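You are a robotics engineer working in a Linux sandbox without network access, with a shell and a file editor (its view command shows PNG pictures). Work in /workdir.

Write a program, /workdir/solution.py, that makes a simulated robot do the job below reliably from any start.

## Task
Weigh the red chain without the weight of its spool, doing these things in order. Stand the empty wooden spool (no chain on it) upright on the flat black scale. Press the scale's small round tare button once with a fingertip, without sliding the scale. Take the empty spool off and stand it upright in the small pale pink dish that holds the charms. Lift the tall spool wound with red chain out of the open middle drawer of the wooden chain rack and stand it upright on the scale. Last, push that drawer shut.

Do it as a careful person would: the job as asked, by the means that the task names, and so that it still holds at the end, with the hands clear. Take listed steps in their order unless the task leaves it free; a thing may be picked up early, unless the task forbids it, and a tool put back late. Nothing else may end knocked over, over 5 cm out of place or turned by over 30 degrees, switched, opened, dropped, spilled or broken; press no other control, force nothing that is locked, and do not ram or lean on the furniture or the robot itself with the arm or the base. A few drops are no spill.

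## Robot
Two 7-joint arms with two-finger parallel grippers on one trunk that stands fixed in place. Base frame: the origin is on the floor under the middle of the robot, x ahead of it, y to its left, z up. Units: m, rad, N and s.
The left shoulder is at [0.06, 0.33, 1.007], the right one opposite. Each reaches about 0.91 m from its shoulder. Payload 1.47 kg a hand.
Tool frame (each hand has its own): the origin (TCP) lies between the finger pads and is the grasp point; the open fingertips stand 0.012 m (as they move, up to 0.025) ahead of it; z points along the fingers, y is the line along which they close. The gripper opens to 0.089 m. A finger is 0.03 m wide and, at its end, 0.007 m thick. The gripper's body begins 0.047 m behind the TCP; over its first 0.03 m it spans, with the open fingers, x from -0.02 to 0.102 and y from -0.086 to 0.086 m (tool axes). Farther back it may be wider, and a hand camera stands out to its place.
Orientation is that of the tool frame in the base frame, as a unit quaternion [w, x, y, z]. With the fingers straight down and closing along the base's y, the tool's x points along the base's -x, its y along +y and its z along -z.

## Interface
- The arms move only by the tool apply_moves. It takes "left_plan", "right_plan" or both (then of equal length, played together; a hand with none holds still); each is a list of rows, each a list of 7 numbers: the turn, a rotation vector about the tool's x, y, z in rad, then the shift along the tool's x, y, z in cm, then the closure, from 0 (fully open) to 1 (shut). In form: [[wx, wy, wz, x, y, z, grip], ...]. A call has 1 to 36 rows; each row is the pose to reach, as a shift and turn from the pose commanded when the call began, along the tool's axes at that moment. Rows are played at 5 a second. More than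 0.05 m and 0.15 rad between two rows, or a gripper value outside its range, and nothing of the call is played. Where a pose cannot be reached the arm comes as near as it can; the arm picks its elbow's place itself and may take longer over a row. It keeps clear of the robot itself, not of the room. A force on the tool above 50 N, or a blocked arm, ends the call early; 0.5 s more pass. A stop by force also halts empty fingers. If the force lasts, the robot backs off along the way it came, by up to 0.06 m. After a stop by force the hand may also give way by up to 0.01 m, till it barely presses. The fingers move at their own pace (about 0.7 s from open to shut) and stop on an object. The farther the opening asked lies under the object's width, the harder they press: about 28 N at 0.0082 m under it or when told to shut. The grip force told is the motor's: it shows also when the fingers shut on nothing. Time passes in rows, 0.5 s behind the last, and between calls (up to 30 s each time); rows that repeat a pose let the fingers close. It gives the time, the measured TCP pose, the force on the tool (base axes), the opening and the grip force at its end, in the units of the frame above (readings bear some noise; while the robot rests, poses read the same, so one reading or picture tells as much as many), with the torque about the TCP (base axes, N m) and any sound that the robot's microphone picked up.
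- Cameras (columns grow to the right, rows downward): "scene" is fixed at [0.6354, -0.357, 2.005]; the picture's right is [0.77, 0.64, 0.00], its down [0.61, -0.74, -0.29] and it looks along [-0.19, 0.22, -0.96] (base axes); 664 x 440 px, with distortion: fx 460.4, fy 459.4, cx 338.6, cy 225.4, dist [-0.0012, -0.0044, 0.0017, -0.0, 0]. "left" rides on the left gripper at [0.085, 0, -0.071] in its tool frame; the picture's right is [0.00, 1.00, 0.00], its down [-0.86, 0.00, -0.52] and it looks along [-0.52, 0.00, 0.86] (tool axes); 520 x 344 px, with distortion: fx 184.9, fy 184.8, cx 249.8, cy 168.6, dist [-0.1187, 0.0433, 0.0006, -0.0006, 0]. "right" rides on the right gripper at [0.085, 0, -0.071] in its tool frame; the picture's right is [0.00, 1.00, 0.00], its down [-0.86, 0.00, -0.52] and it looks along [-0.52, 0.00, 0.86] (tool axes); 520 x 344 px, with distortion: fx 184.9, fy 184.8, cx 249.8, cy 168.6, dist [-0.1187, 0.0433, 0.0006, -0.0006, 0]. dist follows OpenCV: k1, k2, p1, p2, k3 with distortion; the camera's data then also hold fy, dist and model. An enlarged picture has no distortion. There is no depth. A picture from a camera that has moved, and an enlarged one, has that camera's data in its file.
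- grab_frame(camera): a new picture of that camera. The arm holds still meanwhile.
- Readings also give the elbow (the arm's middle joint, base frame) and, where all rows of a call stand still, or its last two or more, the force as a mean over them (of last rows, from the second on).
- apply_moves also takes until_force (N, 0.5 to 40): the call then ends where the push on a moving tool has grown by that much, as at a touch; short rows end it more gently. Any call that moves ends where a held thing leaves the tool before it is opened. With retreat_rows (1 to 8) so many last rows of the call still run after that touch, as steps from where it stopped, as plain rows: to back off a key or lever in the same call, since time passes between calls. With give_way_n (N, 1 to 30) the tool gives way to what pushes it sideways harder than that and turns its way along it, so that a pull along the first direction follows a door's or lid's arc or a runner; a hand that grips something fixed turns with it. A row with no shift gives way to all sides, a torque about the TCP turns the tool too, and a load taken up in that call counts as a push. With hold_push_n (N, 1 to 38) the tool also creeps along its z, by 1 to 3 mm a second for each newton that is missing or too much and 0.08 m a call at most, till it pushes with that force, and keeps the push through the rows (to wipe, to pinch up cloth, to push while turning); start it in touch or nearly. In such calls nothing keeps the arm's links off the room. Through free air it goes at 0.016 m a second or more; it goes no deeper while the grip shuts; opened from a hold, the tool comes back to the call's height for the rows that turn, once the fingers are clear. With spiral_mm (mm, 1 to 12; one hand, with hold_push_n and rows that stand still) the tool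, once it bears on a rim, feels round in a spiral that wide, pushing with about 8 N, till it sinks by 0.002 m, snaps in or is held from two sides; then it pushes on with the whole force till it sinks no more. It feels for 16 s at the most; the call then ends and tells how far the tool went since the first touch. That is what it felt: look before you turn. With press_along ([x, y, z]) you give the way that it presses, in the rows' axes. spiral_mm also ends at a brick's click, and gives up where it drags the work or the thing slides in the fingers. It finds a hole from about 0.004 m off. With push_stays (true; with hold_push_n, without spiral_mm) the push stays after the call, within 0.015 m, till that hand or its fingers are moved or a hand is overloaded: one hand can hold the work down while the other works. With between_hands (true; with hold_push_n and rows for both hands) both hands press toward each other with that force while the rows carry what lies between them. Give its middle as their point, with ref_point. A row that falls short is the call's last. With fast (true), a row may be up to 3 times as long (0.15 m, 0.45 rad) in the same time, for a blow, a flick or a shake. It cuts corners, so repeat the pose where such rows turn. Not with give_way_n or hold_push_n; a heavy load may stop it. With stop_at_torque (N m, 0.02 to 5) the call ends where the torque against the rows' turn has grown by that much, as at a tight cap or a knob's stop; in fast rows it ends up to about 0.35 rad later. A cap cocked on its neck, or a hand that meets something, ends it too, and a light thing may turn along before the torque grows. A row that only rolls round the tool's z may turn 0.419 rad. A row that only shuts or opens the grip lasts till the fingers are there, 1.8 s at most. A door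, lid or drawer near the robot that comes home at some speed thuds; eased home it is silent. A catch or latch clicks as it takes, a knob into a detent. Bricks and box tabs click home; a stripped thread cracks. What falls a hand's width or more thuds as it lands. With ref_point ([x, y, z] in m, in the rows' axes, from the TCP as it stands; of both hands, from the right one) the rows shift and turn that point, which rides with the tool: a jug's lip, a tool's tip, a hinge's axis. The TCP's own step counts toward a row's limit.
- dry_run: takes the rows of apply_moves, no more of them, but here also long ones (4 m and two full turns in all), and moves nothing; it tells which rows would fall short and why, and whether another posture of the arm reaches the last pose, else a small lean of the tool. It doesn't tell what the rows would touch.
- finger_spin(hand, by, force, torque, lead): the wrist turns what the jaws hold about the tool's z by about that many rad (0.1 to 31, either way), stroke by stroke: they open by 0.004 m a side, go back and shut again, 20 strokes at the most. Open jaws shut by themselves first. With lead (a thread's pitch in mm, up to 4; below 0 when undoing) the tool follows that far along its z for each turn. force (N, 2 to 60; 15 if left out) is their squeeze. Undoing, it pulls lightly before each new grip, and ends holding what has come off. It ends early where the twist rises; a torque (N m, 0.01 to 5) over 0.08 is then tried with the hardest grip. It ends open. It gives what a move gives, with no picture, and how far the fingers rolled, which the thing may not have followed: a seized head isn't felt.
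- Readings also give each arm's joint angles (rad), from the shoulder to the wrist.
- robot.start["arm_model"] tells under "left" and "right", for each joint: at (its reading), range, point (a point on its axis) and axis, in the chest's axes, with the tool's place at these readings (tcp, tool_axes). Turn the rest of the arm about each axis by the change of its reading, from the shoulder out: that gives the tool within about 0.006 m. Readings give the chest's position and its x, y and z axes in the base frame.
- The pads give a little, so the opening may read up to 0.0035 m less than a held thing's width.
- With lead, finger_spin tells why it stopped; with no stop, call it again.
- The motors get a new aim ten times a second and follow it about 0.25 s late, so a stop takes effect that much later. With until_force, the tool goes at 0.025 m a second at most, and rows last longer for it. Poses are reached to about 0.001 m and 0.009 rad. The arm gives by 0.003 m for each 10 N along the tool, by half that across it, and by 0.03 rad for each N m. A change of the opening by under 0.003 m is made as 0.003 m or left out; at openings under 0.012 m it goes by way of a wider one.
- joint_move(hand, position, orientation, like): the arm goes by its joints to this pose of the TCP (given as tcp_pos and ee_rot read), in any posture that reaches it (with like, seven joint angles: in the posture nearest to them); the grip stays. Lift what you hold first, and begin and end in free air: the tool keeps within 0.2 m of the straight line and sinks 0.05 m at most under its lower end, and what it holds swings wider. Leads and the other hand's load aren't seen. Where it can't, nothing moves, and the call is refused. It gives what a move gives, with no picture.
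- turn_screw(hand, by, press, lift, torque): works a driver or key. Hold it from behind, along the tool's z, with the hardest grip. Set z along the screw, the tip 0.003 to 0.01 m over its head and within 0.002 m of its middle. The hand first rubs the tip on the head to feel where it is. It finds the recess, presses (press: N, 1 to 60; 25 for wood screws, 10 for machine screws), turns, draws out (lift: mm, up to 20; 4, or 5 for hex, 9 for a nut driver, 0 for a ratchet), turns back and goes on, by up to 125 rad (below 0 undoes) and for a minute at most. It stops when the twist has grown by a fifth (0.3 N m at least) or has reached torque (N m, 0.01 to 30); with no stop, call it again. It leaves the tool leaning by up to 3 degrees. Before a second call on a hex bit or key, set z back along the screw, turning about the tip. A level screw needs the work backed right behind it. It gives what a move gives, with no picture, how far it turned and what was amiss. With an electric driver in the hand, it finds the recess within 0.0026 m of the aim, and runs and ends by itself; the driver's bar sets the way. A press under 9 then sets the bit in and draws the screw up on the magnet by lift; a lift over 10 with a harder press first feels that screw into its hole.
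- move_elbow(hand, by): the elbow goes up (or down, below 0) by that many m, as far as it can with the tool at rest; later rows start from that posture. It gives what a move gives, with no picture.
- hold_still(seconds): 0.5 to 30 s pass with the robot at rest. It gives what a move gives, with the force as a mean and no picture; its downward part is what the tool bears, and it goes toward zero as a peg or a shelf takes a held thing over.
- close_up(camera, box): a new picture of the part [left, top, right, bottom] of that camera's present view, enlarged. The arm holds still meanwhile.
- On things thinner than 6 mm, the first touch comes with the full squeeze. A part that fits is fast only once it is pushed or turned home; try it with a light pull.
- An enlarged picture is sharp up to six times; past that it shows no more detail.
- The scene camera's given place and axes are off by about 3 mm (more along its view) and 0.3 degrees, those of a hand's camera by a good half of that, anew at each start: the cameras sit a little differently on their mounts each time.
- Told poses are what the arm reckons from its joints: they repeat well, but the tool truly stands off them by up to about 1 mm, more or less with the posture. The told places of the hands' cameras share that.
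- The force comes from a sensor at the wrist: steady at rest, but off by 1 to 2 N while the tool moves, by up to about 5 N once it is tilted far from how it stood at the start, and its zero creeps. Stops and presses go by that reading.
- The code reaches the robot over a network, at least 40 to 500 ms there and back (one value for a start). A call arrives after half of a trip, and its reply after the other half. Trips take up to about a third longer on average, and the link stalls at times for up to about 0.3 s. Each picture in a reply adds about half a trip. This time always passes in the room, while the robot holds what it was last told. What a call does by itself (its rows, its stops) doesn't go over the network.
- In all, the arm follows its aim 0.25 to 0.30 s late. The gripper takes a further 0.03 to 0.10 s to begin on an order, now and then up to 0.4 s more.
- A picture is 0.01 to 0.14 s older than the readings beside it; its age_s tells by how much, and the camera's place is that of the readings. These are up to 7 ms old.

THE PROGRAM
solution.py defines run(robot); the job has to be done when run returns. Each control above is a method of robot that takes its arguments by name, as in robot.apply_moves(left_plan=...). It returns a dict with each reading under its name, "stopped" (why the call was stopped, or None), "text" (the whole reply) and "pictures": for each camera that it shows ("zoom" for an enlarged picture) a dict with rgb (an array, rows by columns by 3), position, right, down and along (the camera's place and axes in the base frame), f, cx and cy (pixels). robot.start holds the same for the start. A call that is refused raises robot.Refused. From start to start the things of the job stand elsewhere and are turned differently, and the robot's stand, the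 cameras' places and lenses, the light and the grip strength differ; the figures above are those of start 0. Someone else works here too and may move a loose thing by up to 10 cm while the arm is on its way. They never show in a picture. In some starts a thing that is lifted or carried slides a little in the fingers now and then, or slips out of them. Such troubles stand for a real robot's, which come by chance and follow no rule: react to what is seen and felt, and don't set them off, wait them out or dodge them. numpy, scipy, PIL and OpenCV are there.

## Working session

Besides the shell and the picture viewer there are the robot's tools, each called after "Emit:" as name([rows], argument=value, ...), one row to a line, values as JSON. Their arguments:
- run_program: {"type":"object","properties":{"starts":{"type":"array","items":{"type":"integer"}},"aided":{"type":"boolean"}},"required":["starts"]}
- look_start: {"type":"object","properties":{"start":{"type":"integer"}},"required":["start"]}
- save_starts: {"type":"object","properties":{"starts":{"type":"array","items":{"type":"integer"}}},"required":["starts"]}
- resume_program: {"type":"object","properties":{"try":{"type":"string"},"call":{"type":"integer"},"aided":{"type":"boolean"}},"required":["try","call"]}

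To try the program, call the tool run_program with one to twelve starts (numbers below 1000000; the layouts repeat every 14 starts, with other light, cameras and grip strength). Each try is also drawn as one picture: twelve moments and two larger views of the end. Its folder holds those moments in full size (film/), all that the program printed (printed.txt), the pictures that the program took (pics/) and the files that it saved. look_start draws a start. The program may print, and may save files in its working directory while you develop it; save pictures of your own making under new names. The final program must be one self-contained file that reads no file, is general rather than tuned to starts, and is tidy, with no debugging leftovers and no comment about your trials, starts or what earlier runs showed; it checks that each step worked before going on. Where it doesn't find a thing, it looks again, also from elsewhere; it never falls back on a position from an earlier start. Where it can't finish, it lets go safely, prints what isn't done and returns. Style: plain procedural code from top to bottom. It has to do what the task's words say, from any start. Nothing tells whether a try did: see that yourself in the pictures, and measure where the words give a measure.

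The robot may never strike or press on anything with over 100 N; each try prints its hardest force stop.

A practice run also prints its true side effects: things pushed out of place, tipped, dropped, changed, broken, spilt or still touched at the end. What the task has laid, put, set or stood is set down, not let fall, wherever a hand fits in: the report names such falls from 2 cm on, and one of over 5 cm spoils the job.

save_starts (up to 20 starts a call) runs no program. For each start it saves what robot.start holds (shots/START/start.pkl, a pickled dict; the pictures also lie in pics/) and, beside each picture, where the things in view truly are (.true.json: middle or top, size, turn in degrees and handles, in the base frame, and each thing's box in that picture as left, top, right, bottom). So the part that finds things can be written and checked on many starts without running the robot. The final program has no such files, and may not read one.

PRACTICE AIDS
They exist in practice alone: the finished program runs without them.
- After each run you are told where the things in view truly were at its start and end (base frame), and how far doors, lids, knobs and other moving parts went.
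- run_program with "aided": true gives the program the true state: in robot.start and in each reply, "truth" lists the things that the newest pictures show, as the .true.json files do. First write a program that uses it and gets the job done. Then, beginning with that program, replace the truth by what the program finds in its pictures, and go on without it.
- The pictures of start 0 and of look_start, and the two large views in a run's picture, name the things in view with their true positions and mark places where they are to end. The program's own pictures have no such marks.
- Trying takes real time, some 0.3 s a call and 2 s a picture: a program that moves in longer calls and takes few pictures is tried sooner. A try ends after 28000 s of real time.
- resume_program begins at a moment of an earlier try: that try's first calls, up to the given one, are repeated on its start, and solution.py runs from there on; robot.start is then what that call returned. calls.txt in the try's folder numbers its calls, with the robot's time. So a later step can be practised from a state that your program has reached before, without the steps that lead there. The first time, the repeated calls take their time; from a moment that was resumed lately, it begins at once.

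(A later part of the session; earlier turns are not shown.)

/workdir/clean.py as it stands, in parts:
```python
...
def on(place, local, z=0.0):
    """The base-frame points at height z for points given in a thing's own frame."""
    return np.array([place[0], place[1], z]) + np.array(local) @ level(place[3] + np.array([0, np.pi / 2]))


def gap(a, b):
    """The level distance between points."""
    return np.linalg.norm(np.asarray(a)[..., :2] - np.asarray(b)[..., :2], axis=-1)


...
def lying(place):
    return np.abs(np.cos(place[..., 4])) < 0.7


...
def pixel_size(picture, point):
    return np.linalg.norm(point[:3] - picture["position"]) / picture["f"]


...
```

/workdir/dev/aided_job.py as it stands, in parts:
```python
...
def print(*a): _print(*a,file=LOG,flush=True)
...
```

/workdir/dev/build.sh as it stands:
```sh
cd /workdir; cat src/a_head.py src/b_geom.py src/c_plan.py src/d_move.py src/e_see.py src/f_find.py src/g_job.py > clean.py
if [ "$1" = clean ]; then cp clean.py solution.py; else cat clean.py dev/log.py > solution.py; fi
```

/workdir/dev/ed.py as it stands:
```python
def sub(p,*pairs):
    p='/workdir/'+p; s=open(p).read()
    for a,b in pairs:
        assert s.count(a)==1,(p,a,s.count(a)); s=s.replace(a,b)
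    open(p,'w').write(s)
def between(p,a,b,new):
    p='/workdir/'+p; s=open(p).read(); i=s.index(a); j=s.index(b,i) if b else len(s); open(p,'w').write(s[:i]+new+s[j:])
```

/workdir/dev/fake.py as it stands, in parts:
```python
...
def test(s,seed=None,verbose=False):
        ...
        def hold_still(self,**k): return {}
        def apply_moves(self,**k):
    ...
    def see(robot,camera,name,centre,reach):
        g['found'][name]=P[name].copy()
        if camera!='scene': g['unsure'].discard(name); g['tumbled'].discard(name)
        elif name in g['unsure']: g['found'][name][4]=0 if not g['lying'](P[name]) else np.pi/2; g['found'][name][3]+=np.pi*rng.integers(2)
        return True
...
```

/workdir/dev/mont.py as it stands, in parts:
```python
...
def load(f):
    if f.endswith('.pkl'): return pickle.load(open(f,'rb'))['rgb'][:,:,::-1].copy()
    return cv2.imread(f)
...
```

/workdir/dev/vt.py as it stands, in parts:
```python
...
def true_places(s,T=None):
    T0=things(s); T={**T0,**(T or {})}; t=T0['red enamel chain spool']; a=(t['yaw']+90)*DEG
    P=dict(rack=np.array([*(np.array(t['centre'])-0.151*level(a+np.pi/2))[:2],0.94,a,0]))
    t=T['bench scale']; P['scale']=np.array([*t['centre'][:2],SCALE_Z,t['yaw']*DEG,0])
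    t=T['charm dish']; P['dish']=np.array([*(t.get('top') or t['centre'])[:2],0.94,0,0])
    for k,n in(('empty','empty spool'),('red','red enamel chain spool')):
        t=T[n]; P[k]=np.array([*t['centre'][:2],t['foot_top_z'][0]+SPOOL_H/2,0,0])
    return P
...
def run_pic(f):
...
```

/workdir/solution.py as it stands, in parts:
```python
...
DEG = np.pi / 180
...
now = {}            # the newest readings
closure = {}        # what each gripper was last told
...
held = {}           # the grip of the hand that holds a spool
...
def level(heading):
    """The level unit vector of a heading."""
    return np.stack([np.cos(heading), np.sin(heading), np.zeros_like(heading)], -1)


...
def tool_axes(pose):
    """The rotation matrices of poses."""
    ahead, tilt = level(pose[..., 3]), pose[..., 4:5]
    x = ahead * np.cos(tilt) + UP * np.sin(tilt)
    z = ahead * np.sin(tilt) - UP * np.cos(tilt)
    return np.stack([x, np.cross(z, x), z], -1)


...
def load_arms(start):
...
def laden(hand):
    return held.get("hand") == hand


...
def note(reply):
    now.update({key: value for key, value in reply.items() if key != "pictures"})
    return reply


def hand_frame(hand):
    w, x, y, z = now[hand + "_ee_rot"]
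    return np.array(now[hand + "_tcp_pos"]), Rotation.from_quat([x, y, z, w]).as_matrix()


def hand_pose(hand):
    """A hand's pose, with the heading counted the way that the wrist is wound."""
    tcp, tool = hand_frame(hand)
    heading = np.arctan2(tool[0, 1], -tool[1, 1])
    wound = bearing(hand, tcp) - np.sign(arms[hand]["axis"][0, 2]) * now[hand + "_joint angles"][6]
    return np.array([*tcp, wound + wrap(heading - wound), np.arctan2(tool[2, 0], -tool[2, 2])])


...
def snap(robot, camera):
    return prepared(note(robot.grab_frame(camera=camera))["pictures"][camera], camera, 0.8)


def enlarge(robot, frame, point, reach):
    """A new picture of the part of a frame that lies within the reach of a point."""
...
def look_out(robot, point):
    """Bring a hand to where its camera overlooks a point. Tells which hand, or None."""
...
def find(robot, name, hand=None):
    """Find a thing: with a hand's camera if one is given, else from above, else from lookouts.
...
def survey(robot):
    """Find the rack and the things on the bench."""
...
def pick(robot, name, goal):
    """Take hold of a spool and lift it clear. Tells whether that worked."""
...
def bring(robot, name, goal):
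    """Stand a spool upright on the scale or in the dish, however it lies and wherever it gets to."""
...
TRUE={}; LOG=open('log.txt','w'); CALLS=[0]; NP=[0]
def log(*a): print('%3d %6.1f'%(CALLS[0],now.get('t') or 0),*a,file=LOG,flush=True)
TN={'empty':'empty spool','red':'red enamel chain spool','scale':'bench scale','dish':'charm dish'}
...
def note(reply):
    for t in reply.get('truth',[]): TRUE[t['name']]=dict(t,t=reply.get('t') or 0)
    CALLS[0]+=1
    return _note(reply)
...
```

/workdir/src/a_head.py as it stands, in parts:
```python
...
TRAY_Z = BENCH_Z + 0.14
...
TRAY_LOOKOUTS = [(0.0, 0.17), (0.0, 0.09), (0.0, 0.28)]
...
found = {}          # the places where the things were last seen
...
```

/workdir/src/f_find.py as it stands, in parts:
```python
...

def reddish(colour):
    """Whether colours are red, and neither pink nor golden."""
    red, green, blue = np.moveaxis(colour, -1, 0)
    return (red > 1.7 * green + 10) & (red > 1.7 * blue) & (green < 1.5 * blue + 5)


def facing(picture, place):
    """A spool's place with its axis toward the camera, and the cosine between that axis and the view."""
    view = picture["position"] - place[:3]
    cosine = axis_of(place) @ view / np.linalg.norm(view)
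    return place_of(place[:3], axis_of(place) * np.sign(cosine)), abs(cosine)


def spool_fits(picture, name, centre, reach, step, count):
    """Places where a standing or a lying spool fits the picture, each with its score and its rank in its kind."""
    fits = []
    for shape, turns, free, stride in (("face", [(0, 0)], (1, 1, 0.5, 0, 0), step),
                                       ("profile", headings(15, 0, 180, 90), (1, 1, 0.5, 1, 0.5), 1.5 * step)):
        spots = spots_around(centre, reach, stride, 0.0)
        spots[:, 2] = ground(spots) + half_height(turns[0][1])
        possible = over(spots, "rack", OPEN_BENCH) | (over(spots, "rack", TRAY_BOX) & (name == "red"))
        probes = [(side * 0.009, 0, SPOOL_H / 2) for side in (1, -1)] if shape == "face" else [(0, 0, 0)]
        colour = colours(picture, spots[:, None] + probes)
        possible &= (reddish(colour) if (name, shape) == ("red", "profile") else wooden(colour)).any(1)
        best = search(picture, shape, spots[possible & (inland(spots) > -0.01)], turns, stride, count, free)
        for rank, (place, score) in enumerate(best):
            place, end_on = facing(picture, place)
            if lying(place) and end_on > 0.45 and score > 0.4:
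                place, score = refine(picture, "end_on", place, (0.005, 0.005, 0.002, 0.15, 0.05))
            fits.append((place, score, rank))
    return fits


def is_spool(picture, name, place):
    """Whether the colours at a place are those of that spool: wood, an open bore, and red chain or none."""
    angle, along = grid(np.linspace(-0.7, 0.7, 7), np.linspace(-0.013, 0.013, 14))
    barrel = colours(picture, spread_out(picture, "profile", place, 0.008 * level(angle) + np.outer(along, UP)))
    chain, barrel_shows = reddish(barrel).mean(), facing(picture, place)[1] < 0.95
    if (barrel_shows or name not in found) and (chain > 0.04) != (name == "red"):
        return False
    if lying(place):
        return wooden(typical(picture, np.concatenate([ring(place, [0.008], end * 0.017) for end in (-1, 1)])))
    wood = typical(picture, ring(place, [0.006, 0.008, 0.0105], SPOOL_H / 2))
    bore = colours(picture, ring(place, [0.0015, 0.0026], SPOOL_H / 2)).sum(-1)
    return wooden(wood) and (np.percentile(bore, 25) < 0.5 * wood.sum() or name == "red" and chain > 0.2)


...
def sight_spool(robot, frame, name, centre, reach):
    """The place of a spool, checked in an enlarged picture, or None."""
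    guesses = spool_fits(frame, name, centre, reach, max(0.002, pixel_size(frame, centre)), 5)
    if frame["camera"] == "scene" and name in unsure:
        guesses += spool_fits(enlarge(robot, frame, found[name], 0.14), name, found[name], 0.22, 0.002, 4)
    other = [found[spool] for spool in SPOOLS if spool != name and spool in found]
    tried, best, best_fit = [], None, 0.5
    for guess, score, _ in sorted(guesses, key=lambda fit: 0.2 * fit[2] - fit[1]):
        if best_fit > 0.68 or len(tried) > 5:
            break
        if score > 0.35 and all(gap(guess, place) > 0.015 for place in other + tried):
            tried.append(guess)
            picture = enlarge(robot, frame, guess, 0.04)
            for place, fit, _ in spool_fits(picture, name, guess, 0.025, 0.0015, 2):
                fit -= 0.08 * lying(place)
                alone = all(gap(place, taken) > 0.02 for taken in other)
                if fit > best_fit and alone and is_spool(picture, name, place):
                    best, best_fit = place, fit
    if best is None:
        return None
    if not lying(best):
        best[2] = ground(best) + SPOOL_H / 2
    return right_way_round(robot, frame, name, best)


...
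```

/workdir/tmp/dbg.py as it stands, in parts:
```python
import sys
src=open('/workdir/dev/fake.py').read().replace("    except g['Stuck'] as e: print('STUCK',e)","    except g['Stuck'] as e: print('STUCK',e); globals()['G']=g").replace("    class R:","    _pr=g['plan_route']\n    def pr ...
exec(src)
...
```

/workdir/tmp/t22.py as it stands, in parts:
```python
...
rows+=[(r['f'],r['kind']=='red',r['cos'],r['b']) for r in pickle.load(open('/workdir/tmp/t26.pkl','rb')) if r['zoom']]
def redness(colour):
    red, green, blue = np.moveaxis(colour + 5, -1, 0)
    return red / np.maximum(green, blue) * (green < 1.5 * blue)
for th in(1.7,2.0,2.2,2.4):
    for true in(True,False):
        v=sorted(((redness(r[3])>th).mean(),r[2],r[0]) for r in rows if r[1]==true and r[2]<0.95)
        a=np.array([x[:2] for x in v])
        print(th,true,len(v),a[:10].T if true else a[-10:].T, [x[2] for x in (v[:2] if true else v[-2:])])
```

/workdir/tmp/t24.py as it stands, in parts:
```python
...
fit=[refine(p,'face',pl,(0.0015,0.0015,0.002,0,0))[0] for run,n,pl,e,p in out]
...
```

```bash
cd /workdir && cat > tmp/e4.py <<'E'
from ed import *
between('src/f_find.py','def reddish(','def facing(','''def redness(colour):
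    """How many times stronger the red of colours is than their green and blue; 0 for golden ones."""
    red, green, blue = np.moveaxis(colour + 5, -1, 0)
    return red / np.maximum(green, blue) * (green < 1.5 * blue)


''')
sub('src/f_find.py',
('''(reddish(colour) if (name''','''(redness(colour) > 1.6 if (name'''),
('''    chain, barrel_shows = reddish(barrel).mean(), facing(picture, place)[1] < 0.95
    if (barrel_shows or name not in found) and (chain > 0.04) != (name == "red"):
''','''    wound, barrel_shows = np.mean(redness(barrel) > 2) > 0.1, facing(picture, place)[1] < 0.95
    if (barrel_shows or name not in found) and wound != (name == "red"):
'''),
('''(np.percentile(bore, 25) < 0.5 * wood.sum() or name == "red" and chain > 0.2)''','''np.any(np.percentile(bore, [10, 25]) / wood.sum() < [0.33, 0.5])'''),
('''max(0.002, pixel_size(frame, centre)), 5)''','''max(0.002, pixel_size(frame, centre)), 12)'''),
('''sorted(guesses, key=lambda fit: 0.2 * fit[2] - fit[1]):''','''sorted(guesses, key=lambda fit: 0.2 * fit[2] - fit[1] - (gap(fit[0], centre) < 0.012)):'''))
sub('dev/fake.py',("g['tumbled'].discard(name)","g['tumbled'].pop(name,0)"))
E
PYTHONPATH=dev python3 tmp/e4.py && sh dev/build.sh && cat > tmp/t28.py <<'E'
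exec(open('/workdir/dev/vt.py').read())
# rank of the true red spool among the guesses in wide hand frames over the tray
res=[]
for f in sorted(glob.glob('/workdir/runs/01[6789]_*/x_*left.pkl')):
    st=pickle.load(open(f,'rb'))['state']
    if 'found' not in st or 'empty' not in st['found'] or st['held']: continue
    if gap(st['found']['empty'],st['found']['dish'])>0.03 or ('red' in st['found'] and st['found']['red'][2]<1.05) or '017_start41' in f: continue
    p,P=run_pic(f); found.clear(); found.update(st['found'])
    P=true_places(int(f.split('start')[1].split('/')[0]))
    if gap(p['position'],P['red'])>0.15 or p['position'][2]<1.3: continue
    c=on(found['rack'],TRAY_LOOKOUTS[0],TRAY_Z); t=time.time()
    g=sorted(spool_fits(p,'red',c,0.25,max(0.002,pixel_size(p,c)),12),key=lambda f:0.2*f[2]-f[1])
    k=[i for i,x in enumerate(g) if gap(x[0],P['red'])<0.008 and not lying(x[0])]
    res.append(k[0] if k else -1)
    if not k or k[0]>0: print(f,k)
print(res,time.time()-t)
E
OMP_NUM_THREADS=1 python3 tmp/t28.py
```

```text
/workdir/runs/018_start51/x_027_left.pkl [1]
/workdir/runs/018_start51/x_030_left.pkl [1]
/workdir/runs/019_start111/x_025_left.pkl [4]
[0, 0, 0, 0, 0, 0, 0, 0, 0, 0, 0, 0, 0, 0, 0, 0, 0, 0, 0, 0, 0, 0, 0, 0, 0, 0, 0, 0, 0, 0, 0, 0, 0, 0, 0, 0, 0, 0, 0, 0, 0, 0, 0, 0, 0, 0, 0, 0, 0, 0, 0, 0, 0, 0, 0, 0, 0, 0, 0, 0, 0, 0, 0, 0, 0, 0, 0, 0, 0, 0, 0, 0, 0, 1, 1, 0, 0, 0, 0, 0, 0, 0, 0, 0, 0, 0, 0, 0, 0, 0, 0, 0, 0, 0, 0, 0, 0, 0, 0, 0, 0, 0, 0, 0, 4, 0, 0, 0, 0] 0.15094923973083496
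```

```bash
cd /workdir && for f in $(grep -l SLIPPED runs/*/log.txt); do echo "== $f"; grep -B5 SLIPPED $f | grep -v "plan_\|fit" | cut -c1-130; done; ls runs | wc -l
```

```text
== runs/015_start25/log.txt
 16   36.8    move r 9 [ 0.439 -0.471  0.983 -1.4    0.347] miss 1.4 F [ 0.3  0.  -0.1] w 0.048   
 18   40.9    move r 8 [ 0.439 -0.471  1.028 -1.409  0.346] miss 2.0 F [ 0.4 -0.2  0. ] w 0.0268   
 18   40.9 pick ['empty', 'scale'] True 24.7s
 19   45.6 SLIPPED [ 0.558 -0.399  1.026 -0.449  0.299] stopped in row 11 (right hand): the held thing left the tool; the commande
== runs/017_start20/log.txt
 17   38.0    move l 9 [ 0.486 -0.266  0.982 -1.215  0.523] miss 0.9 F [-0.1  0.7  1. ] w 0.0488   
 19   42.4    move l 8 [ 0.486 -0.265  1.028 -1.207  0.524] miss 1.4 F [0.  0.8 0.7] w 0.0268   
 19   42.4 pick ['empty', 'scale'] True 31.9s
 20   46.3 SLIPPED [ 0.569 -0.198  1.034 -0.882  0.538] stopped in row 7 (left hand): the held thing left the tool; the commanded 
== runs/017_start35/log.txt
 12   22.8 SEE left empty True pics 6-7 [ 0.482 -0.199  0.961  0.     0.   ] shift 8  err [ 1. -1. -1.] tilt 0 age 23
 13   27.4    move l 7 [ 0.481 -0.2    1.004 -1.688  0.69 ] miss 2.5 F [-0.2 -0.4  0. ] w 0.048   
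 14   29.8    move l 9 [ 0.482 -0.2    0.982 -1.679  0.706] miss 2.2 F [ 0.   0.  -0.4] w 0.048   
 16   33.6 SLIPPED [ 0.482 -0.199  1.03  -1.687  0.698] stopped in row 8 (left hand): the held thing left the tool; the commanded 
== runs/017_start41/log.txt
 70  133.4    move l 21 [0.65  0.1   1.152 0.008 0.348] miss 1.5 F [ 0.2 -0.2 -0.1] w 0.0389   
 71  135.8    move l 9 [0.65  0.102 1.133 0.008 0.348] miss 2.0 F [ 0.1 -0.2  0. ] w 0.0389   
 73  138.8    move l 4 [0.649 0.101 1.152 0.009 0.354] miss 2.1 F [0.3 1.7 0. ] w 0.0268   
 74  141.0 SLIPPED [ 0.642  0.068  1.209 -0.04   0.578] stopped in row 8 (left hand): the held thing left the tool; the commanded 
== runs/019_start101/log.txt
 19   29.1    move l 9 [ 0.497 -0.337  0.983 -1.253  0.699] miss 1.2 F [0.5 0.1 0.7] w 0.0485   
 21   32.9    move l 8 [ 0.496 -0.337  1.029 -1.253  0.699] miss 1.0 F [-0.1  0.2  0.3] w 0.0266   
 21   32.9 pick ['empty', 'scale'] True 33.2s
 22   37.1 SLIPPED [ 0.616 -0.227  1.035 -1.092  0.701] stopped in row 10 (left hand): the held thing left the tool; the commanded
73
```

```bash
cd /workdir && cp solution.py tmp/solution_logging.py && cat > dev/drop.py <<'E'


# ---- practice harness: go straight for the red spool and let it fall on its way out
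_play2=play; DROP=dict(gone=0.0,done=False)
def play(robot,hand,poses,**o):
    if laden(hand) and held['name']=='red' and not DROP['done']:
        poses=np.array(poses); pts=np.vstack([hand_pose(hand)[:3],poses[:,:3]]); d=DROP['gone']+np.cumsum(np.linalg.norm(np.diff(pts,axis=0),axis=1))
        DROP['gone']=d[-1]
        if d[-1]>DROP['at']:
            k=int(np.argmax(d>DROP['at'])); DROP['done']=True
            tcp,tool=hand_frame(hand); ps=np.vstack([poses[:k+1]]+[poses[min(k+1,len(poses)-1)]]*2)
            turns=Rotation.from_matrix(tool.T@tool_axes(ps)).as_rotvec()
            rows=np.column_stack([turns,100*(ps[:,:3]-tcp)@tool,np.full(len(ps),closure[hand])]); rows[max(k-1,0):,6]=0.6
            note(robot.apply_moves(**{hand+'_plan':rows.tolist()})); note(robot.hold_still(seconds=1))
            log('DROP',DROP['at'],hand_pose(hand))
            return _play2(robot,hand,[hand_pose(hand)]*6)
    return _play2(robot,hand,poses,**o)
def local_red():
    t=TRUE[TN['red']]; d=np.array(t['centre'])-found['rack'][:3]
    return 'x %.3f y %.3f z %.3f tilt %s yaw %.0f age %.0f'%(d@level(found['rack'][3]),d@level(found['rack'][3]+np.pi/2),d[2]-0.14,t['tilt'],t['yaw']-found['rack'][3]/DEG,now['t']-t['t'])
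def run(robot):
    note(robot.start); load_arms(robot.start); closure.update(left=0.0,right=0.0)
    DROP['at']=np.random.default_rng(int(robot.start['pictures']['scene']['rgb'].sum())).uniform(0.035,0.19)
    try:
        survey(robot)
        if MODE=='look':
            find(robot,'red')
            try: pick(robot,'red','scale')
            except Slipped: pass
            hand=look_out(robot,on(found['rack'],(0,0.12),TRAY_Z)); f=snap(robot,hand); enlarge(robot,f,on(found['rack'],(0,0.12),TRAY_Z),0.075)
            print('at %.3f'%DROP['at'],local_red(),'pic',NP[0])
            try: print(find(robot,'red',hand),found['red'])
            except Stuck as e: print(e)
        else:
            bring(robot,'red','scale'); print('at %.3f'%DROP['at'],'Done.')
    except Stuck as e: print('Stuck',e)
    except Exception: log(traceback.format_exc()); raise
E
(cat solution.py dev/drop.py; echo "MODE='look'") > tmp/s.py && cp tmp/s.py solution.py
```

```text
(no output)
```

Emit:
run_program(starts=[112,113,114,115,116,117,118,119,120,121,122,123], aided=true)

```text
start 112: the program ran to its end; ended at 64 s after 33 calls; force stops 0; side effects: none; picture: runs/020_start112/film.png
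truly, at the start (base frame, m): empty spool middle [0.477, -0.414, 0.962], turned -57.0 degrees; bench scale pan top [0.685, -0.162, 0.958], turned 91.0 degrees; bench scale tare button middle [0.788, -0.106, 0.959], slid to -0.0 (shut 0.0, open 0.002); charm dish top [0.701, -0.33, 0.944], turned 63.0 degrees; red enamel chain spool middle [0.596, 0.152, 1.109], turned -90.0 degrees; middle chain drawer middle [0.571, 0.209, 1.106], slid to 0.125 (shut 0.0, open 0.125); bench scale middle [0.703, -0.162, 0.949], turned 91.0 degrees; green bead chain middle [0.529, 0.105, 1.123]; blue enamel chain middle [0.529, 0.125, 1.124]; red enamel chain middle [0.53, 0.145, 1.125]; rainbow enamel chain middle [0.53, 0.165, 1.127]; green enamel chain middle [0.53, 0.204, 1.126]; gold figaro chain middle [0.53, 0.223, 1.125]; gold rolo chain middle [0.529, 0.243, 1.124]; gold wheat chain middle [0.53, 0.265, 1.127]; gold ring chain middle [0.53, 0.304, 1.125]
truly, at the end (base frame, m): empty spool middle [0.477, -0.414, 0.962], turned -57.0 degrees; bench scale pan top [0.685, -0.162, 0.958], turned 91.0 degrees; bench scale tare button middle [0.788, -0.106, 0.959], slid to -0.0 (shut 0.0, open 0.002); charm dish top [0.701, -0.33, 0.944], turned 63.0 degrees; red enamel chain spool middle [0.591, 0.129, 1.109], turned -94.0 degrees; middle chain drawer middle [0.571, 0.209, 1.106], slid to 0.125 (shut 0.0, open 0.125); bench scale middle [0.703, -0.162, 0.949], turned 91.0 degrees; blue enamel chain middle [0.529, 0.125, 1.124]; red enamel chain middle [0.53, 0.145, 1.125]; green bead chain middle [0.529, 0.105, 1.123]; rainbow enamel chain middle [0.53, 0.165, 1.127]; pink bead chain middle [0.529, 0.086, 1.124]; turquoise bead chain middle [0.53, 0.067, 1.125]; green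 enamel chain middle [0.53, 0.204, 1.126]; garnet bead chain middle [0.529, 0.046, 1.124]; gold figaro chain middle [0.53, 0.223, 1.125]
truly, parts that move: bench scale tare button slides from 0 (shut) to 2 (open) mm: -0 at the start, -0 to -0 on the way, -0 at the end; middle chain drawer slides from 0 (shut) to 125 (open) mm: 125 at the start, 125 to 125 on the way, 125 at the end
at 0.121 x -0.006 y 0.124 z 0.029 tilt 0 yaw -94 age 63 pic 13
left [0.591 0.13  1.102 0.    0.   ]

start 113: the program ran to its end; ended at 130 s after 110 calls; force stops 0; side effects: middle spool tipped; middle spool was dropped, not set down; picture: runs/020_start113/film.png
truly, at the start (base frame, m): empty spool middle [0.486, -0.643, 0.962], turned -53.0 degrees; bench scale pan top [0.774, -0.361, 0.958], turned -29.0 degrees; bench scale tare button middle [0.772, -0.479, 0.959], slid to -0.0 (shut 0.0, open 0.002); charm dish top [0.61, -0.653, 0.944], turned -94.0 degrees; red enamel chain spool middle [0.646, 0.052, 1.109], turned -90.0 degrees; middle chain drawer middle [0.621, 0.109, 1.106], slid to 0.125 (shut 0.0, open 0.125); bench scale middle [0.765, -0.377, 0.949], turned -29.0 degrees; green bead chain middle [0.579, 0.005, 1.123]; blue enamel chain middle [0.579, 0.025, 1.124]; red enamel chain middle [0.58, 0.045, 1.125]; rainbow enamel chain middle [0.58, 0.065, 1.127]; green enamel chain middle [0.58, 0.104, 1.126]; gold figaro chain middle [0.58, 0.123, 1.125]; gold ring chain middle [0.58, 0.203, 1.125]; green enamel chain spool middle [0.646, 0.121, 1.102], turned -90.0 degrees; pink bead chain spool middle [0.68, -0.003, 1.102], turned -90.0 degrees
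truly, at the end (base frame, m): empty spool middle [0.486, -0.643, 0.962], turned -53.0 degrees; bench scale pan top [0.774, -0.361, 0.958], turned -29.0 degrees; bench scale tare button middle [0.772, -0.479, 0.959], slid to -0.0 (shut 0.0, open 0.002); charm dish top [0.61, -0.653, 0.944], turned -94.0 degrees; red enamel chain spool middle [0.628, 0.083, 1.094], turned -148.0 degrees; middle chain drawer middle [0.621, 0.109, 1.106], slid to 0.125 (shut 0.0, open 0.125); bench scale middle [0.765, -0.377, 0.949], turned -29.0 degrees; gold star charm middle [0.609, -0.667, 0.945], turned -94.0 degrees; charm dish middle [0.61, -0.653, 0.952], turned -94.0 degrees; gold flower charm middle [0.598, -0.645, 0.945], turned 146.0 degrees; silver star charm middle [0.622, -0.647, 0.945], turned 26.0 degrees; copper earth plate middle [0.789, -0.79, 0.946], turned -90.0 degrees; welding stylus middle [0.788, -0.645, 0.948], turned -90.0 degrees; gold bangle middle [0.76, -0.92, 0.943], turned -90.0 degrees; spare gold rope chain spool middle [0.85, -0.58, 0.962], turned -90.0 degrees; double gold curb chain middle [0.58, 0.264, 1.128]
truly, parts that move: bench scale tare button slides from 0 (shut) to 2 (open) mm: -0 at the start, -0 to -0 on the way, -0 at the end; middle chain drawer slides from 0 (shut) to 125 (open) mm: 125 at the start, 125 to 125 on the way, 125 at the end; welder power key slides from 0 (shut) to 2 (open) mm: -0 at the start, -0 to -0 on the way, -0 at the end
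at 0.106 x -0.017 y 0.177 z 0.014 tilt 90 yaw -148 age 74 pic 13
the red spool is nowhere to be seen

start 114: the program ran to its end; ended at 117 s after 104 calls; force stops 0; side effects: middle spool tipped; middle spool was dropped, not set down; picture: runs/020_start114/film.png
truly, at the start (base frame, m): empty spool middle [0.59, -0.421, 0.962], turned -18.0 degrees; bench scale pan top [0.715, -0.158, 0.958], turned 10.0 degrees; bench scale tare button middle [0.787, -0.251, 0.959], slid to -0.0 (shut 0.0, open 0.002); charm dish top [0.732, -0.433, 0.944], turned -27.0 degrees; red enamel chain spool middle [0.696, 0.102, 1.109], turned -90.0 degrees; middle chain drawer middle [0.671, 0.159, 1.106], slid to 0.125 (shut 0.0, open 0.125); bench scale middle [0.718, -0.176, 0.949], turned 10.0 degrees; green bead chain middle [0.629, 0.055, 1.123]; blue enamel chain middle [0.629, 0.075, 1.124]; red enamel chain middle [0.63, 0.095, 1.125]; rainbow enamel chain middle [0.63, 0.115, 1.127]; green enamel chain middle [0.63, 0.154, 1.126]; gold figaro chain middle [0.63, 0.173, 1.125]; gold rolo chain middle [0.629, 0.193, 1.124]; gold wheat chain middle [0.63, 0.215, 1.127]; gold ring chain middle [0.63, 0.253, 1.125]
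truly, at the end (base frame, m): empty spool middle [0.59, -0.421, 0.962], turned -18.0 degrees; bench scale pan top [0.715, -0.158, 0.958], turned 10.0 degrees; bench scale tare button middle [0.787, -0.251, 0.959], slid to -0.0 (shut 0.0, open 0.002); charm dish top [0.732, -0.433, 0.944], turned -27.0 degrees; red enamel chain spool middle [0.655, 0.14, 1.094], turned -164.0 degrees; middle chain drawer middle [0.671, 0.159, 1.106], slid to 0.125 (shut 0.0, open 0.125); bench scale middle [0.718, -0.176, 0.949], turned 10.0 degrees; copper earth plate middle [0.839, -0.74, 0.946], turned -90.0 degrees; gold flower charm middle [0.72, -0.441, 0.945], turned -147.0 degrees; welding stylus middle [0.838, -0.595, 0.948], turned -90.0 degrees; charm dish middle [0.732, -0.433, 0.952], turned -27.0 degrees; gold star charm middle [0.744, -0.44, 0.945], turned -27.0 degrees; silver star charm middle [0.731, -0.419, 0.945], turned 93.0 degrees; gold bangle middle [0.81, -0.87, 0.943], turned -90.0 degrees; spare gold rope chain spool middle [0.9, -0.53, 0.962], turned -90.0 degrees; rose gold bangle middle [0.81, -0.95, 0.942], turned -90.0 degrees
truly, parts that move: bench scale tare button slides from 0 (shut) to 2 (open) mm: -0 at the start, -0 to -0 on the way, -0 at the end; middle chain drawer slides from 0 (shut) to 125 (open) mm: 125 at the start, 125 to 125 on the way, 125 at the end
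at 0.119 x -0.041 y 0.187 z 0.014 tilt 90 yaw -164 age 61 pic 13
the red spool is nowhere to be seen

start 115: the program ran to its end; ended at 60 s after 37 calls; force stops 0; side effects: none; picture: runs/020_start115/film.png
truly, at the start (base frame, m): empty spool middle [0.497, -0.336, 0.962], turned -172.0 degrees; bench scale pan top [0.594, 0.042, 0.958], turned 81.0 degrees; bench scale tare button middle [0.706, 0.079, 0.959], slid to -0.0 (shut 0.0, open 0.002); charm dish top [0.857, -0.156, 0.944], turned 33.0 degrees; red enamel chain spool middle [0.596, 0.352, 1.109], turned -90.0 degrees; middle chain drawer middle [0.571, 0.409, 1.106], slid to 0.125 (shut 0.0, open 0.125); bench scale middle [0.612, 0.039, 0.949], turned 81.0 degrees; green bead chain middle [0.529, 0.305, 1.123]; blue enamel chain middle [0.529, 0.325, 1.124]; red enamel chain middle [0.53, 0.345, 1.125]; rainbow enamel chain middle [0.53, 0.365, 1.127]; green enamel chain middle [0.53, 0.404, 1.126]; gold figaro chain middle [0.53, 0.423, 1.125]; gold rolo chain middle [0.53, 0.443, 1.124]; pink bead chain spool middle [0.63, 0.297, 1.102], turned -90.0 degrees; gold wheat chain middle [0.53, 0.465, 1.127]
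truly, at the end (base frame, m): empty spool middle [0.497, -0.336, 0.962], turned -172.0 degrees; bench scale pan top [0.594, 0.042, 0.958], turned 81.0 degrees; bench scale tare button middle [0.706, 0.079, 0.959], slid to -0.0 (shut 0.0, open 0.002); charm dish top [0.857, -0.156, 0.944], turned 33.0 degrees; red enamel chain spool middle [0.596, 0.352, 1.109], turned -93.0 degrees; middle chain drawer middle [0.571, 0.409, 1.106], slid to 0.125 (shut 0.0, open 0.125); bench scale middle [0.612, 0.039, 0.949], turned 81.0 degrees; blue enamel chain middle [0.529, 0.325, 1.124]; red enamel chain middle [0.53, 0.345, 1.125]; green bead chain middle [0.529, 0.305, 1.123]; rainbow enamel chain middle [0.53, 0.365, 1.127]; pink bead chain middle [0.53, 0.286, 1.124]; green enamel chain middle [0.53, 0.404, 1.126]; gold figaro chain middle [0.53, 0.423, 1.125]; gold rolo chain middle [0.53, 0.443, 1.124]; gold wheat chain middle [0.53, 0.465, 1.127]
truly, parts that move: bench scale tare button slides from 0 (shut) to 2 (open) mm: -0 at the start, -0 to -0 on the way, -0 at the end; middle chain drawer slides from 0 (shut) to 125 (open) mm: 125 at the start, 125 to 125 on the way, 125 at the end
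at 0.078 x -0.001 y 0.148 z 0.029 tilt 0 yaw -93 age 59 pic 16
left [0.596 0.352 1.102 0.    0.   ]

start 116: the program ran to its end; ended at 58 s after 36 calls; force stops 0; side effects: middle spool tipped; middle spool was dropped, not set down; picture: runs/020_start116/film.png
truly, at the start (base frame, m): empty spool middle [0.712, -0.081, 0.962], turned -15.0 degrees; bench scale pan top [0.6, 0.328, 0.958], turned -132.0 degrees; bench scale tare button middle [0.486, 0.356, 0.959], slid to -0.0 (shut 0.0, open 0.002); charm dish top [0.637, 0.053, 0.944], turned 133.0 degrees; red enamel chain spool middle [0.385, 0.529, 1.109], turned -45.0 degrees; middle chain drawer middle [0.326, 0.552, 1.106], slid to 0.125 (shut 0.0, open 0.125); bench scale middle [0.587, 0.34, 0.949], turned -132.0 degrees; red enamel chain middle [0.343, 0.477, 1.125]; rainbow enamel chain middle [0.329, 0.491, 1.127]; blue enamel chain middle [0.356, 0.463, 1.124]; green bead chain middle [0.37, 0.449, 1.123]; gold paperclip chain middle [0.314, 0.506, 1.127]; pink bead chain middle [0.384, 0.435, 1.124]; green enamel chain middle [0.301, 0.519, 1.126]; turquoise bead chain middle [0.398, 0.422, 1.125]; gold figaro chain middle [0.287, 0.532, 1.125]
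truly, at the end (base frame, m): empty spool middle [0.712, -0.081, 0.962], turned -15.0 degrees; bench scale pan top [0.6, 0.328, 0.958], turned -132.0 degrees; bench scale tare button middle [0.486, 0.356, 0.959], slid to -0.0 (shut 0.0, open 0.002); charm dish top [0.637, 0.053, 0.944], turned 133.0 degrees; red enamel chain spool middle [0.443, 0.541, 1.093], turned -42.0 degrees; middle chain drawer middle [0.326, 0.552, 1.106], slid to 0.125 (shut 0.0, open 0.125); bench scale middle [0.587, 0.34, 0.949], turned -132.0 degrees; blue enamel chain middle [0.356, 0.463, 1.124]; red enamel chain middle [0.343, 0.477, 1.125]; green bead chain middle [0.37, 0.449, 1.123]; pink bead chain middle [0.384, 0.435, 1.124]; rainbow enamel chain middle [0.329, 0.491, 1.127]; garnet bead chain middle [0.412, 0.407, 1.124]; green enamel chain middle [0.301, 0.519, 1.126]; gold figaro chain middle [0.287, 0.532, 1.125]; gold rolo chain middle [0.273, 0.546, 1.124]
truly, parts that move: bench scale tare button slides from 0 (shut) to 2 (open) mm: -0 at the start, -0 to -0 on the way, -0 at the end; middle chain drawer slides from 0 (shut) to 125 (open) mm: 125 at the start, 125 to 125 on the way, 125 at the end
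at 0.134 x 0.047 y 0.118 z 0.013 tilt 90 yaw -87 age 56 pic 13
left [ 0.439  0.534  1.096 -2.304  1.597]

start 117: the program ran to its end; ended at 68 s after 33 calls; force stops 0; side effects: none; picture: runs/020_start117/film.png
truly, at the start (base frame, m): empty spool middle [0.499, -0.332, 0.962], turned 133.0 degrees; bench scale pan top [0.765, -0.054, 0.958], turned -36.0 degrees; bench scale tare button middle [0.747, -0.17, 0.959], slid to -0.0 (shut 0.0, open 0.002); charm dish top [0.804, -0.286, 0.944], turned -26.0 degrees; red enamel chain spool middle [0.596, 0.252, 1.109], turned -90.0 degrees; middle chain drawer middle [0.571, 0.309, 1.106], slid to 0.125 (shut 0.0, open 0.125); bench scale middle [0.754, -0.068, 0.949], turned -36.0 degrees; pink bead chain middle [0.529, 0.186, 1.124]; green bead chain middle [0.529, 0.205, 1.123]; blue enamel chain middle [0.529, 0.225, 1.124]; red enamel chain middle [0.53, 0.245, 1.125]; rainbow enamel chain middle [0.53, 0.265, 1.127]; green enamel chain middle [0.53, 0.304, 1.126]; gold figaro chain middle [0.53, 0.323, 1.125]; gold rolo chain middle [0.53, 0.343, 1.124]; pink bead chain spool middle [0.63, 0.197, 1.102], turned -90.0 degrees
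truly, at the end (base frame, m): empty spool middle [0.499, -0.332, 0.962], turned 133.0 degrees; bench scale pan top [0.765, -0.054, 0.958], turned -36.0 degrees; bench scale tare button middle [0.747, -0.17, 0.959], slid to -0.0 (shut 0.0, open 0.002); charm dish top [0.804, -0.286, 0.944], turned -26.0 degrees; red enamel chain spool middle [0.596, 0.252, 1.109], turned -89.0 degrees; middle chain drawer middle [0.571, 0.309, 1.106], slid to 0.125 (shut 0.0, open 0.125); bench scale middle [0.754, -0.068, 0.949], turned -36.0 degrees; blue enamel chain middle [0.529, 0.225, 1.124]; red enamel chain middle [0.53, 0.245, 1.125]; green bead chain middle [0.529, 0.205, 1.123]; rainbow enamel chain middle [0.53, 0.265, 1.127]; pink bead chain middle [0.529, 0.186, 1.124]; turquoise bead chain middle [0.53, 0.167, 1.125]; green enamel chain middle [0.53, 0.304, 1.126]; gold figaro chain middle [0.53, 0.323, 1.125]; gold rolo chain middle [0.53, 0.343, 1.124]
truly, parts that move: bench scale tare button slides from 0 (shut) to 2 (open) mm: -0 at the start, -0 to -0 on the way, -0 at the end; middle chain drawer slides from 0 (shut) to 125 (open) mm: 125 at the start, 125 to 125 on the way, 125 at the end
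at 0.040 x 0.001 y 0.151 z 0.029 tilt 0 yaw -89 age 65 pic 13
left [0.593 0.254 1.102 0.    0.   ]

start 118: the program ran to its end; ended at 62 s after 33 calls; force stops 0; side effects: none; picture: runs/020_start118/film.png
truly, at the start (base frame, m): empty spool middle [0.488, -0.265, 0.962], turned -140.0 degrees; bench scale pan top [0.782, 0.121, 0.958], turned -61.0 degrees; bench scale tare button middle [0.718, 0.022, 0.959], slid to -0.0 (shut 0.0, open 0.002); charm dish top [0.834, -0.125, 0.944], turned 99.0 degrees; red enamel chain spool middle [0.646, 0.402, 1.109], turned -90.0 degrees; middle chain drawer middle [0.621, 0.459, 1.106], slid to 0.125 (shut 0.0, open 0.125); bench scale middle [0.766, 0.112, 0.949], turned -61.0 degrees; pink bead chain middle [0.58, 0.336, 1.124]; green bead chain middle [0.579, 0.355, 1.123]; blue enamel chain middle [0.579, 0.375, 1.124]; red enamel chain middle [0.58, 0.395, 1.125]; rainbow enamel chain middle [0.58, 0.415, 1.127]; green enamel chain middle [0.58, 0.454, 1.126]
truly, at the end (base frame, m): empty spool middle [0.488, -0.265, 0.962], turned -140.0 degrees; bench scale pan top [0.782, 0.121, 0.958], turned -61.0 degrees; bench scale tare button middle [0.718, 0.022, 0.959], slid to -0.0 (shut 0.0, open 0.002); charm dish top [0.834, -0.125, 0.944], turned 99.0 degrees; red enamel chain spool middle [0.647, 0.401, 1.109], turned -92.0 degrees; middle chain drawer middle [0.621, 0.459, 1.106], slid to 0.125 (shut 0.0, open 0.125); bench scale middle [0.766, 0.112, 0.949], turned -61.0 degrees; blue enamel chain middle [0.579, 0.375, 1.124]; red enamel chain middle [0.58, 0.395, 1.125]; green bead chain middle [0.579, 0.355, 1.123]; rainbow enamel chain middle [0.58, 0.415, 1.127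]; pink bead chain middle [0.58, 0.336, 1.124]; turquoise bead chain middle [0.58, 0.317, 1.125]; green enamel chain middle [0.58, 0.454, 1.126]; garnet bead chain middle [0.579, 0.296, 1.124]; gold figaro chain middle [0.58, 0.473, 1.125]
truly, parts that move: bench scale tare button slides from 0 (shut) to 2 (open) mm: -0 at the start, -0 to -0 on the way, -0 at the end; middle chain drawer slides from 0 (shut) to 125 (open) mm: 125 at the start, 125 to 125 on the way, 125 at the end
at 0.039 x -0.001 y 0.147 z 0.029 tilt 0 yaw -92 age 61 pic 13
left [0.647 0.402 1.102 0.    0.   ]

start 119: the program ran to its end; ended at 70 s after 43 calls; force stops 0; side effects: middle spool tipped; middle spool was dropped, not set down; picture: runs/020_start119/film.png
truly, at the start (base frame, m): empty spool middle [0.481, -0.198, 0.962], turned -154.0 degrees; bench scale pan top [0.783, 0.088, 0.958], turned -81.0 degrees; bench scale tare button middle [0.689, 0.017, 0.959], slid to -0.0 (shut 0.0, open 0.002); charm dish top [0.67, -0.17, 0.944], turned -115.0 degrees; red enamel chain spool middle [0.596, 0.352, 1.109], turned -90.0 degrees; middle chain drawer middle [0.571, 0.409, 1.106], slid to 0.125 (shut 0.0, open 0.125); bench scale middle [0.765, 0.085, 0.949], turned -81.0 degrees; green bead chain middle [0.529, 0.305, 1.123]; blue enamel chain middle [0.529, 0.325, 1.124]; red enamel chain middle [0.53, 0.345, 1.125]; rainbow enamel chain middle [0.53, 0.365, 1.127]; green enamel chain middle [0.53, 0.404, 1.126]; gold figaro chain middle [0.53, 0.423, 1.125]; gold rolo chain middle [0.53, 0.443, 1.124]; pink bead chain spool middle [0.63, 0.297, 1.102], turned -90.0 degrees; gold wheat chain middle [0.53, 0.465, 1.127]
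truly, at the end (base frame, m): empty spool middle [0.481, -0.198, 0.962], turned -154.0 degrees; bench scale pan top [0.783, 0.088, 0.958], turned -81.0 degrees; bench scale tare button middle [0.689, 0.017, 0.959], slid to -0.0 (shut 0.0, open 0.002); charm dish top [0.67, -0.17, 0.944], turned -115.0 degrees; red enamel chain spool middle [0.569, 0.347, 1.093], turned 157.0 degrees; middle chain drawer middle [0.571, 0.409, 1.106], slid to 0.125 (shut 0.0, open 0.125); bench scale middle [0.765, 0.085, 0.949], turned -81.0 degrees; blue enamel chain middle [0.529, 0.325, 1.124]; red enamel chain middle [0.53, 0.345, 1.125]; green bead chain middle [0.529, 0.305, 1.123]; rainbow enamel chain middle [0.53, 0.365, 1.127]; pink bead chain middle [0.53, 0.286, 1.124]; turquoise bead chain middle [0.53, 0.267, 1.125]; garnet bead chain middle [0.529, 0.246, 1.124]; green enamel chain middle [0.53, 0.404, 1.126]; gold figaro chain middle [0.53, 0.423, 1.125]
truly, parts that move: bench scale tare button slides from 0 (shut) to 2 (open) mm: -0 at the start, -0 to -0 on the way, -0 at the end; middle chain drawer slides from 0 (shut) to 125 (open) mm: 125 at the start, 125 to 125 on the way, 125 at the end
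at 0.125 x -0.029 y 0.143 z 0.013 tilt 90 yaw 157 age 63 pic 13
scene [ 0.566  0.335  1.094 -2.032  1.596]

start 120: the program ran to its end; ended at 70 s after 32 calls; force stops 0; side effects: middle spool was dropped, not set down; picture: runs/020_start120/film.png
truly, at the start (base frame, m): empty spool middle [0.754, 0.056, 0.962], turned -143.0 degrees; bench scale pan top [0.6, 0.387, 0.958], turned 49.0 degrees; bench scale tare button middle [0.714, 0.36, 0.959], slid to -0.0 (shut 0.0, open 0.002); charm dish top [0.862, 0.339, 0.944], turned 51.0 degrees; red enamel chain spool middle [0.42, 0.564, 1.109], turned -45.0 degrees; middle chain drawer middle [0.362, 0.587, 1.106], slid to 0.125 (shut 0.0, open 0.125); bench scale middle [0.613, 0.375, 0.949], turned 49.0 degrees; red enamel chain middle [0.378, 0.512, 1.125]; blue enamel chain middle [0.392, 0.498, 1.124]; rainbow enamel chain middle [0.364, 0.527, 1.127]; green bead chain middle [0.406, 0.484, 1.123]; pink bead chain middle [0.42, 0.47, 1.124]; gold paperclip chain middle [0.35, 0.541, 1.127]; green enamel chain middle [0.337, 0.554, 1.126]; gold figaro chain middle [0.323, 0.567, 1.125]; gold rolo chain middle [0.309, 0.581, 1.124]
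truly, at the end (base frame, m): empty spool middle [0.754, 0.056, 0.962], turned -143.0 degrees; bench scale pan top [0.6, 0.387, 0.958], turned 49.0 degrees; bench scale tare button middle [0.714, 0.36, 0.959], slid to -0.0 (shut 0.0, open 0.002); charm dish top [0.862, 0.339, 0.944], turned 51.0 degrees; red enamel chain spool middle [0.471, 0.511, 1.109], turned -50.0 degrees; middle chain drawer middle [0.362, 0.587, 1.106], slid to 0.125 (shut 0.0, open 0.125); bench scale middle [0.613, 0.375, 0.949], turned 49.0 degrees; blue enamel chain middle [0.392, 0.498, 1.124]; red enamel chain middle [0.378, 0.512, 1.125]; green bead chain middle [0.406, 0.484, 1.123]; rainbow enamel chain middle [0.364, 0.527, 1.127]; turquoise bead chain middle [0.433, 0.457, 1.125]; green enamel chain middle [0.337, 0.554, 1.126]; garnet bead chain middle [0.448, 0.442, 1.124]; gold figaro chain middle [0.323, 0.567, 1.125]; gold rolo chain middle [0.309, 0.581, 1.124]
truly, parts that move: bench scale tare button slides from 0 (shut) to 2 (open) mm: -0 at the start, -0 to -0 on the way, -0 at the end; middle chain drawer slides from 0 (shut) to 125 (open) mm: 125 at the start, 125 to 125 on the way, 125 at the end
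at 0.180 x -0.005 y 0.074 z 0.029 tilt 0 yaw -95 age 66 pic 13
left [0.47  0.513 1.102 0.    0.   ]

start 121: the program ran to its end; ended at 143 s after 97 calls; force stops 0; side effects: middle spool tipped; middle spool was dropped, not set down; picture: runs/020_start121/film.png
truly, at the start (base frame, m): empty spool middle [0.654, -0.044, 0.962], turned 90.0 degrees; bench scale pan top [0.684, 0.313, 0.958], turned 19.0 degrees; bench scale tare button middle [0.77, 0.233, 0.959], slid to -0.0 (shut 0.0, open 0.002); charm dish top [0.814, -0.073, 0.944], turned 16.0 degrees; red enamel chain spool middle [0.385, 0.458, 1.109], turned -45.0 degrees; middle chain drawer middle [0.326, 0.481, 1.106], slid to 0.125 (shut 0.0, open 0.125); bench scale middle [0.69, 0.296, 0.949], turned 19.0 degrees; pink bead chain middle [0.384, 0.365, 1.124]; turquoise bead chain middle [0.398, 0.352, 1.125]; green bead chain middle [0.37, 0.378, 1.123]; blue enamel chain middle [0.356, 0.392, 1.124]; garnet bead chain middle [0.412, 0.337, 1.124]; red enamel chain middle [0.343, 0.406, 1.125]; rainbow enamel chain middle [0.329, 0.421, 1.127]; gold paperclip chain middle [0.314, 0.435, 1.127]; green enamel chain middle [0.301, 0.448, 1.126]
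truly, at the end (base frame, m): empty spool middle [0.654, -0.044, 0.962], turned 90.0 degrees; bench scale pan top [0.684, 0.313, 0.958], turned 19.0 degrees; bench scale tare button middle [0.77, 0.233, 0.959], slid to -0.0 (shut 0.0, open 0.002); charm dish top [0.814, -0.073, 0.944], turned 16.0 degrees; red enamel chain spool middle [0.379, 0.411, 1.093], turned 179.0 degrees; middle chain drawer middle [0.326, 0.481, 1.106], slid to 0.125 (shut 0.0, open 0.125); bench scale middle [0.69, 0.296, 0.949], turned 19.0 degrees; silver star charm middle [0.804, -0.063, 0.945], turned 136.0 degrees; charm dish middle [0.814, -0.073, 0.952], turned 16.0 degrees; gold flower charm middle [0.811, -0.086, 0.945], turned -104.0 degrees; gold star charm middle [0.827, -0.069, 0.945], turned 16.0 degrees; welding stylus middle [0.978, 0.066, 0.948], turned -45.0 degrees; spare gold rope chain spool middle [0.976, 0.156, 0.962], turned -45.0 degrees; copper earth plate middle [1.081, -0.036, 0.946], turned -45.0 degrees; antique gold rope chain middle [0.486, 0.41, 0.997]
truly, parts that move: bench scale tare button slides from 0 (shut) to 2 (open) mm: -0 at the start, -0 to -0 on the way, -0 at the end; middle chain drawer slides from 0 (shut) to 125 (open) mm: 125 at the start, 125 to 125 on the way, 125 at the end
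at 0.076 x -0.037 y 0.122 z 0.013 tilt 90 yaw 134 age 68 pic 13
the red spool is nowhere to be seen

start 122: the program ran to its end; ended at 93 s after 90 calls; force stops 0; side effects: middle spool tipped; middle spool was dropped, not set down; picture: runs/020_start122/film.png
truly, at the start (base frame, m): empty spool middle [0.791, 0.048, 0.962], turned -65.0 degrees; bench scale pan top [0.667, 0.33, 0.958], turned -126.0 degrees; bench scale tare button middle [0.551, 0.346, 0.959], slid to -0.0 (shut 0.0, open 0.002); charm dish top [0.714, -0.031, 0.944], turned 75.0 degrees; red enamel chain spool middle [0.42, 0.494, 1.109], turned -45.0 degrees; middle chain drawer middle [0.362, 0.516, 1.106], slid to 0.125 (shut 0.0, open 0.125); bench scale middle [0.653, 0.34, 0.949], turned -126.0 degrees; rainbow enamel chain middle [0.364, 0.456, 1.127]; gold paperclip chain middle [0.35, 0.471, 1.127]; red enamel chain middle [0.378, 0.442, 1.125]; green enamel chain middle [0.337, 0.484, 1.126]; blue enamel chain middle [0.392, 0.428, 1.124]; gold figaro chain middle [0.323, 0.497, 1.125]; green bead chain middle [0.405, 0.414, 1.123]; gold rolo chain middle [0.309, 0.511, 1.124]; pink bead chain middle [0.42, 0.4, 1.124]
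truly, at the end (base frame, m): empty spool middle [0.791, 0.048, 0.962], turned -65.0 degrees; bench scale pan top [0.667, 0.33, 0.958], turned -126.0 degrees; bench scale tare button middle [0.551, 0.346, 0.959], slid to -0.0 (shut 0.0, open 0.002); charm dish top [0.714, -0.031, 0.944], turned 75.0 degrees; red enamel chain spool middle [0.415, 0.461, 1.094], turned -158.0 degrees; middle chain drawer middle [0.362, 0.516, 1.106], slid to 0.125 (shut 0.0, open 0.125); bench scale middle [0.653, 0.34, 0.949], turned -126.0 degrees; gold star charm middle [0.718, -0.017, 0.945], turned 75.0 degrees; charm dish middle [0.714, -0.031, 0.952], turned 75.0 degrees; silver star charm middle [0.701, -0.034, 0.945], turned -165.0 degrees; gold flower charm middle [0.724, -0.041, 0.945], turned -45.0 degrees; welding stylus middle [1.013, 0.102, 0.948], turned -45.0 degrees; spare gold rope chain spool middle [1.011, 0.191, 0.962], turned -45.0 degrees; copper earth plate middle [1.117, 0.0, 0.946], turned -45.0 degrees
truly, parts that move: bench scale tare button slides from 0 (shut) to 2 (open) mm: -0 at the start, -0 to -0 on the way, -0 at the end; middle chain drawer slides from 0 (shut) to 125 (open) mm: 125 at the start, 125 to 125 on the way, 125 at the end
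at 0.161 x -0.027 y 0.126 z 0.014 tilt 90 yaw -203 age 58 pic 13
the red spool is nowhere to be seen

start 123: the program ran to its end; ended at 75 s after 35 calls; force stops 0; side effects: none; picture: runs/020_start123/film.png
truly, at the start (base frame, m): empty spool middle [0.44, -0.47, 0.962], turned 60.0 degrees; bench scale pan top [0.604, -0.192, 0.958], turned 87.0 degrees; bench scale tare button middle [0.71, -0.142, 0.959], slid to -0.0 (shut 0.0, open 0.002); charm dish top [0.734, -0.43, 0.944], turned 159.0 degrees; red enamel chain spool middle [0.546, 0.102, 1.109], turned -90.0 degrees; middle chain drawer middle [0.521, 0.159, 1.106], slid to 0.125 (shut 0.0, open 0.125); bench scale middle [0.622, -0.193, 0.949], turned 87.0 degrees; green bead chain middle [0.479, 0.055, 1.123]; blue enamel chain middle [0.479, 0.075, 1.124]; red enamel chain middle [0.48, 0.095, 1.125]; rainbow enamel chain middle [0.48, 0.115, 1.127]; green enamel chain middle [0.48, 0.154, 1.126]; gold figaro chain middle [0.48, 0.173, 1.125]; gold rolo chain middle [0.479, 0.193, 1.124]; gold wheat chain middle [0.48, 0.215, 1.127]; pink bead chain spool middle [0.58, 0.047, 1.102], turned -90.0 degrees
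truly, at the end (base frame, m): empty spool middle [0.44, -0.47, 0.962], turned 60.0 degrees; bench scale pan top [0.604, -0.192, 0.958], turned 87.0 degrees; bench scale tare button middle [0.71, -0.142, 0.959], slid to -0.0 (shut 0.0, open 0.002); charm dish top [0.734, -0.43, 0.944], turned 159.0 degrees; red enamel chain spool middle [0.541, 0.012, 1.109], turned -72.0 degrees; middle chain drawer middle [0.521, 0.159, 1.106], slid to 0.125 (shut 0.0, open 0.125); bench scale middle [0.622, -0.193, 0.949], turned 87.0 degrees; blue enamel chain middle [0.479, 0.075, 1.124]; red enamel chain middle [0.48, 0.095, 1.125]; green bead chain middle [0.479, 0.055, 1.123]; rainbow enamel chain middle [0.48, 0.115, 1.127]; pink bead chain middle [0.479, 0.036, 1.124]; turquoise bead chain middle [0.48, 0.017, 1.125]; green enamel chain middle [0.48, 0.154, 1.126]; garnet bead chain middle [0.479, -0.004, 1.124]; gold figaro chain middle [0.48, 0.173, 1.125]
truly, parts that move: bench scale tare button slides from 0 (shut) to 2 (open) mm: -0 at the start, -0 to -0 on the way, -0 at the end; middle chain drawer slides from 0 (shut) to 125 (open) mm: 125 at the start, 125 to 125 on the way, 125 at the end
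at 0.185 x -0.007 y 0.058 z 0.029 tilt 0 yaw -72 age 73 pic 13
left [0.541 0.013 1.102 0.    0.   ]
```

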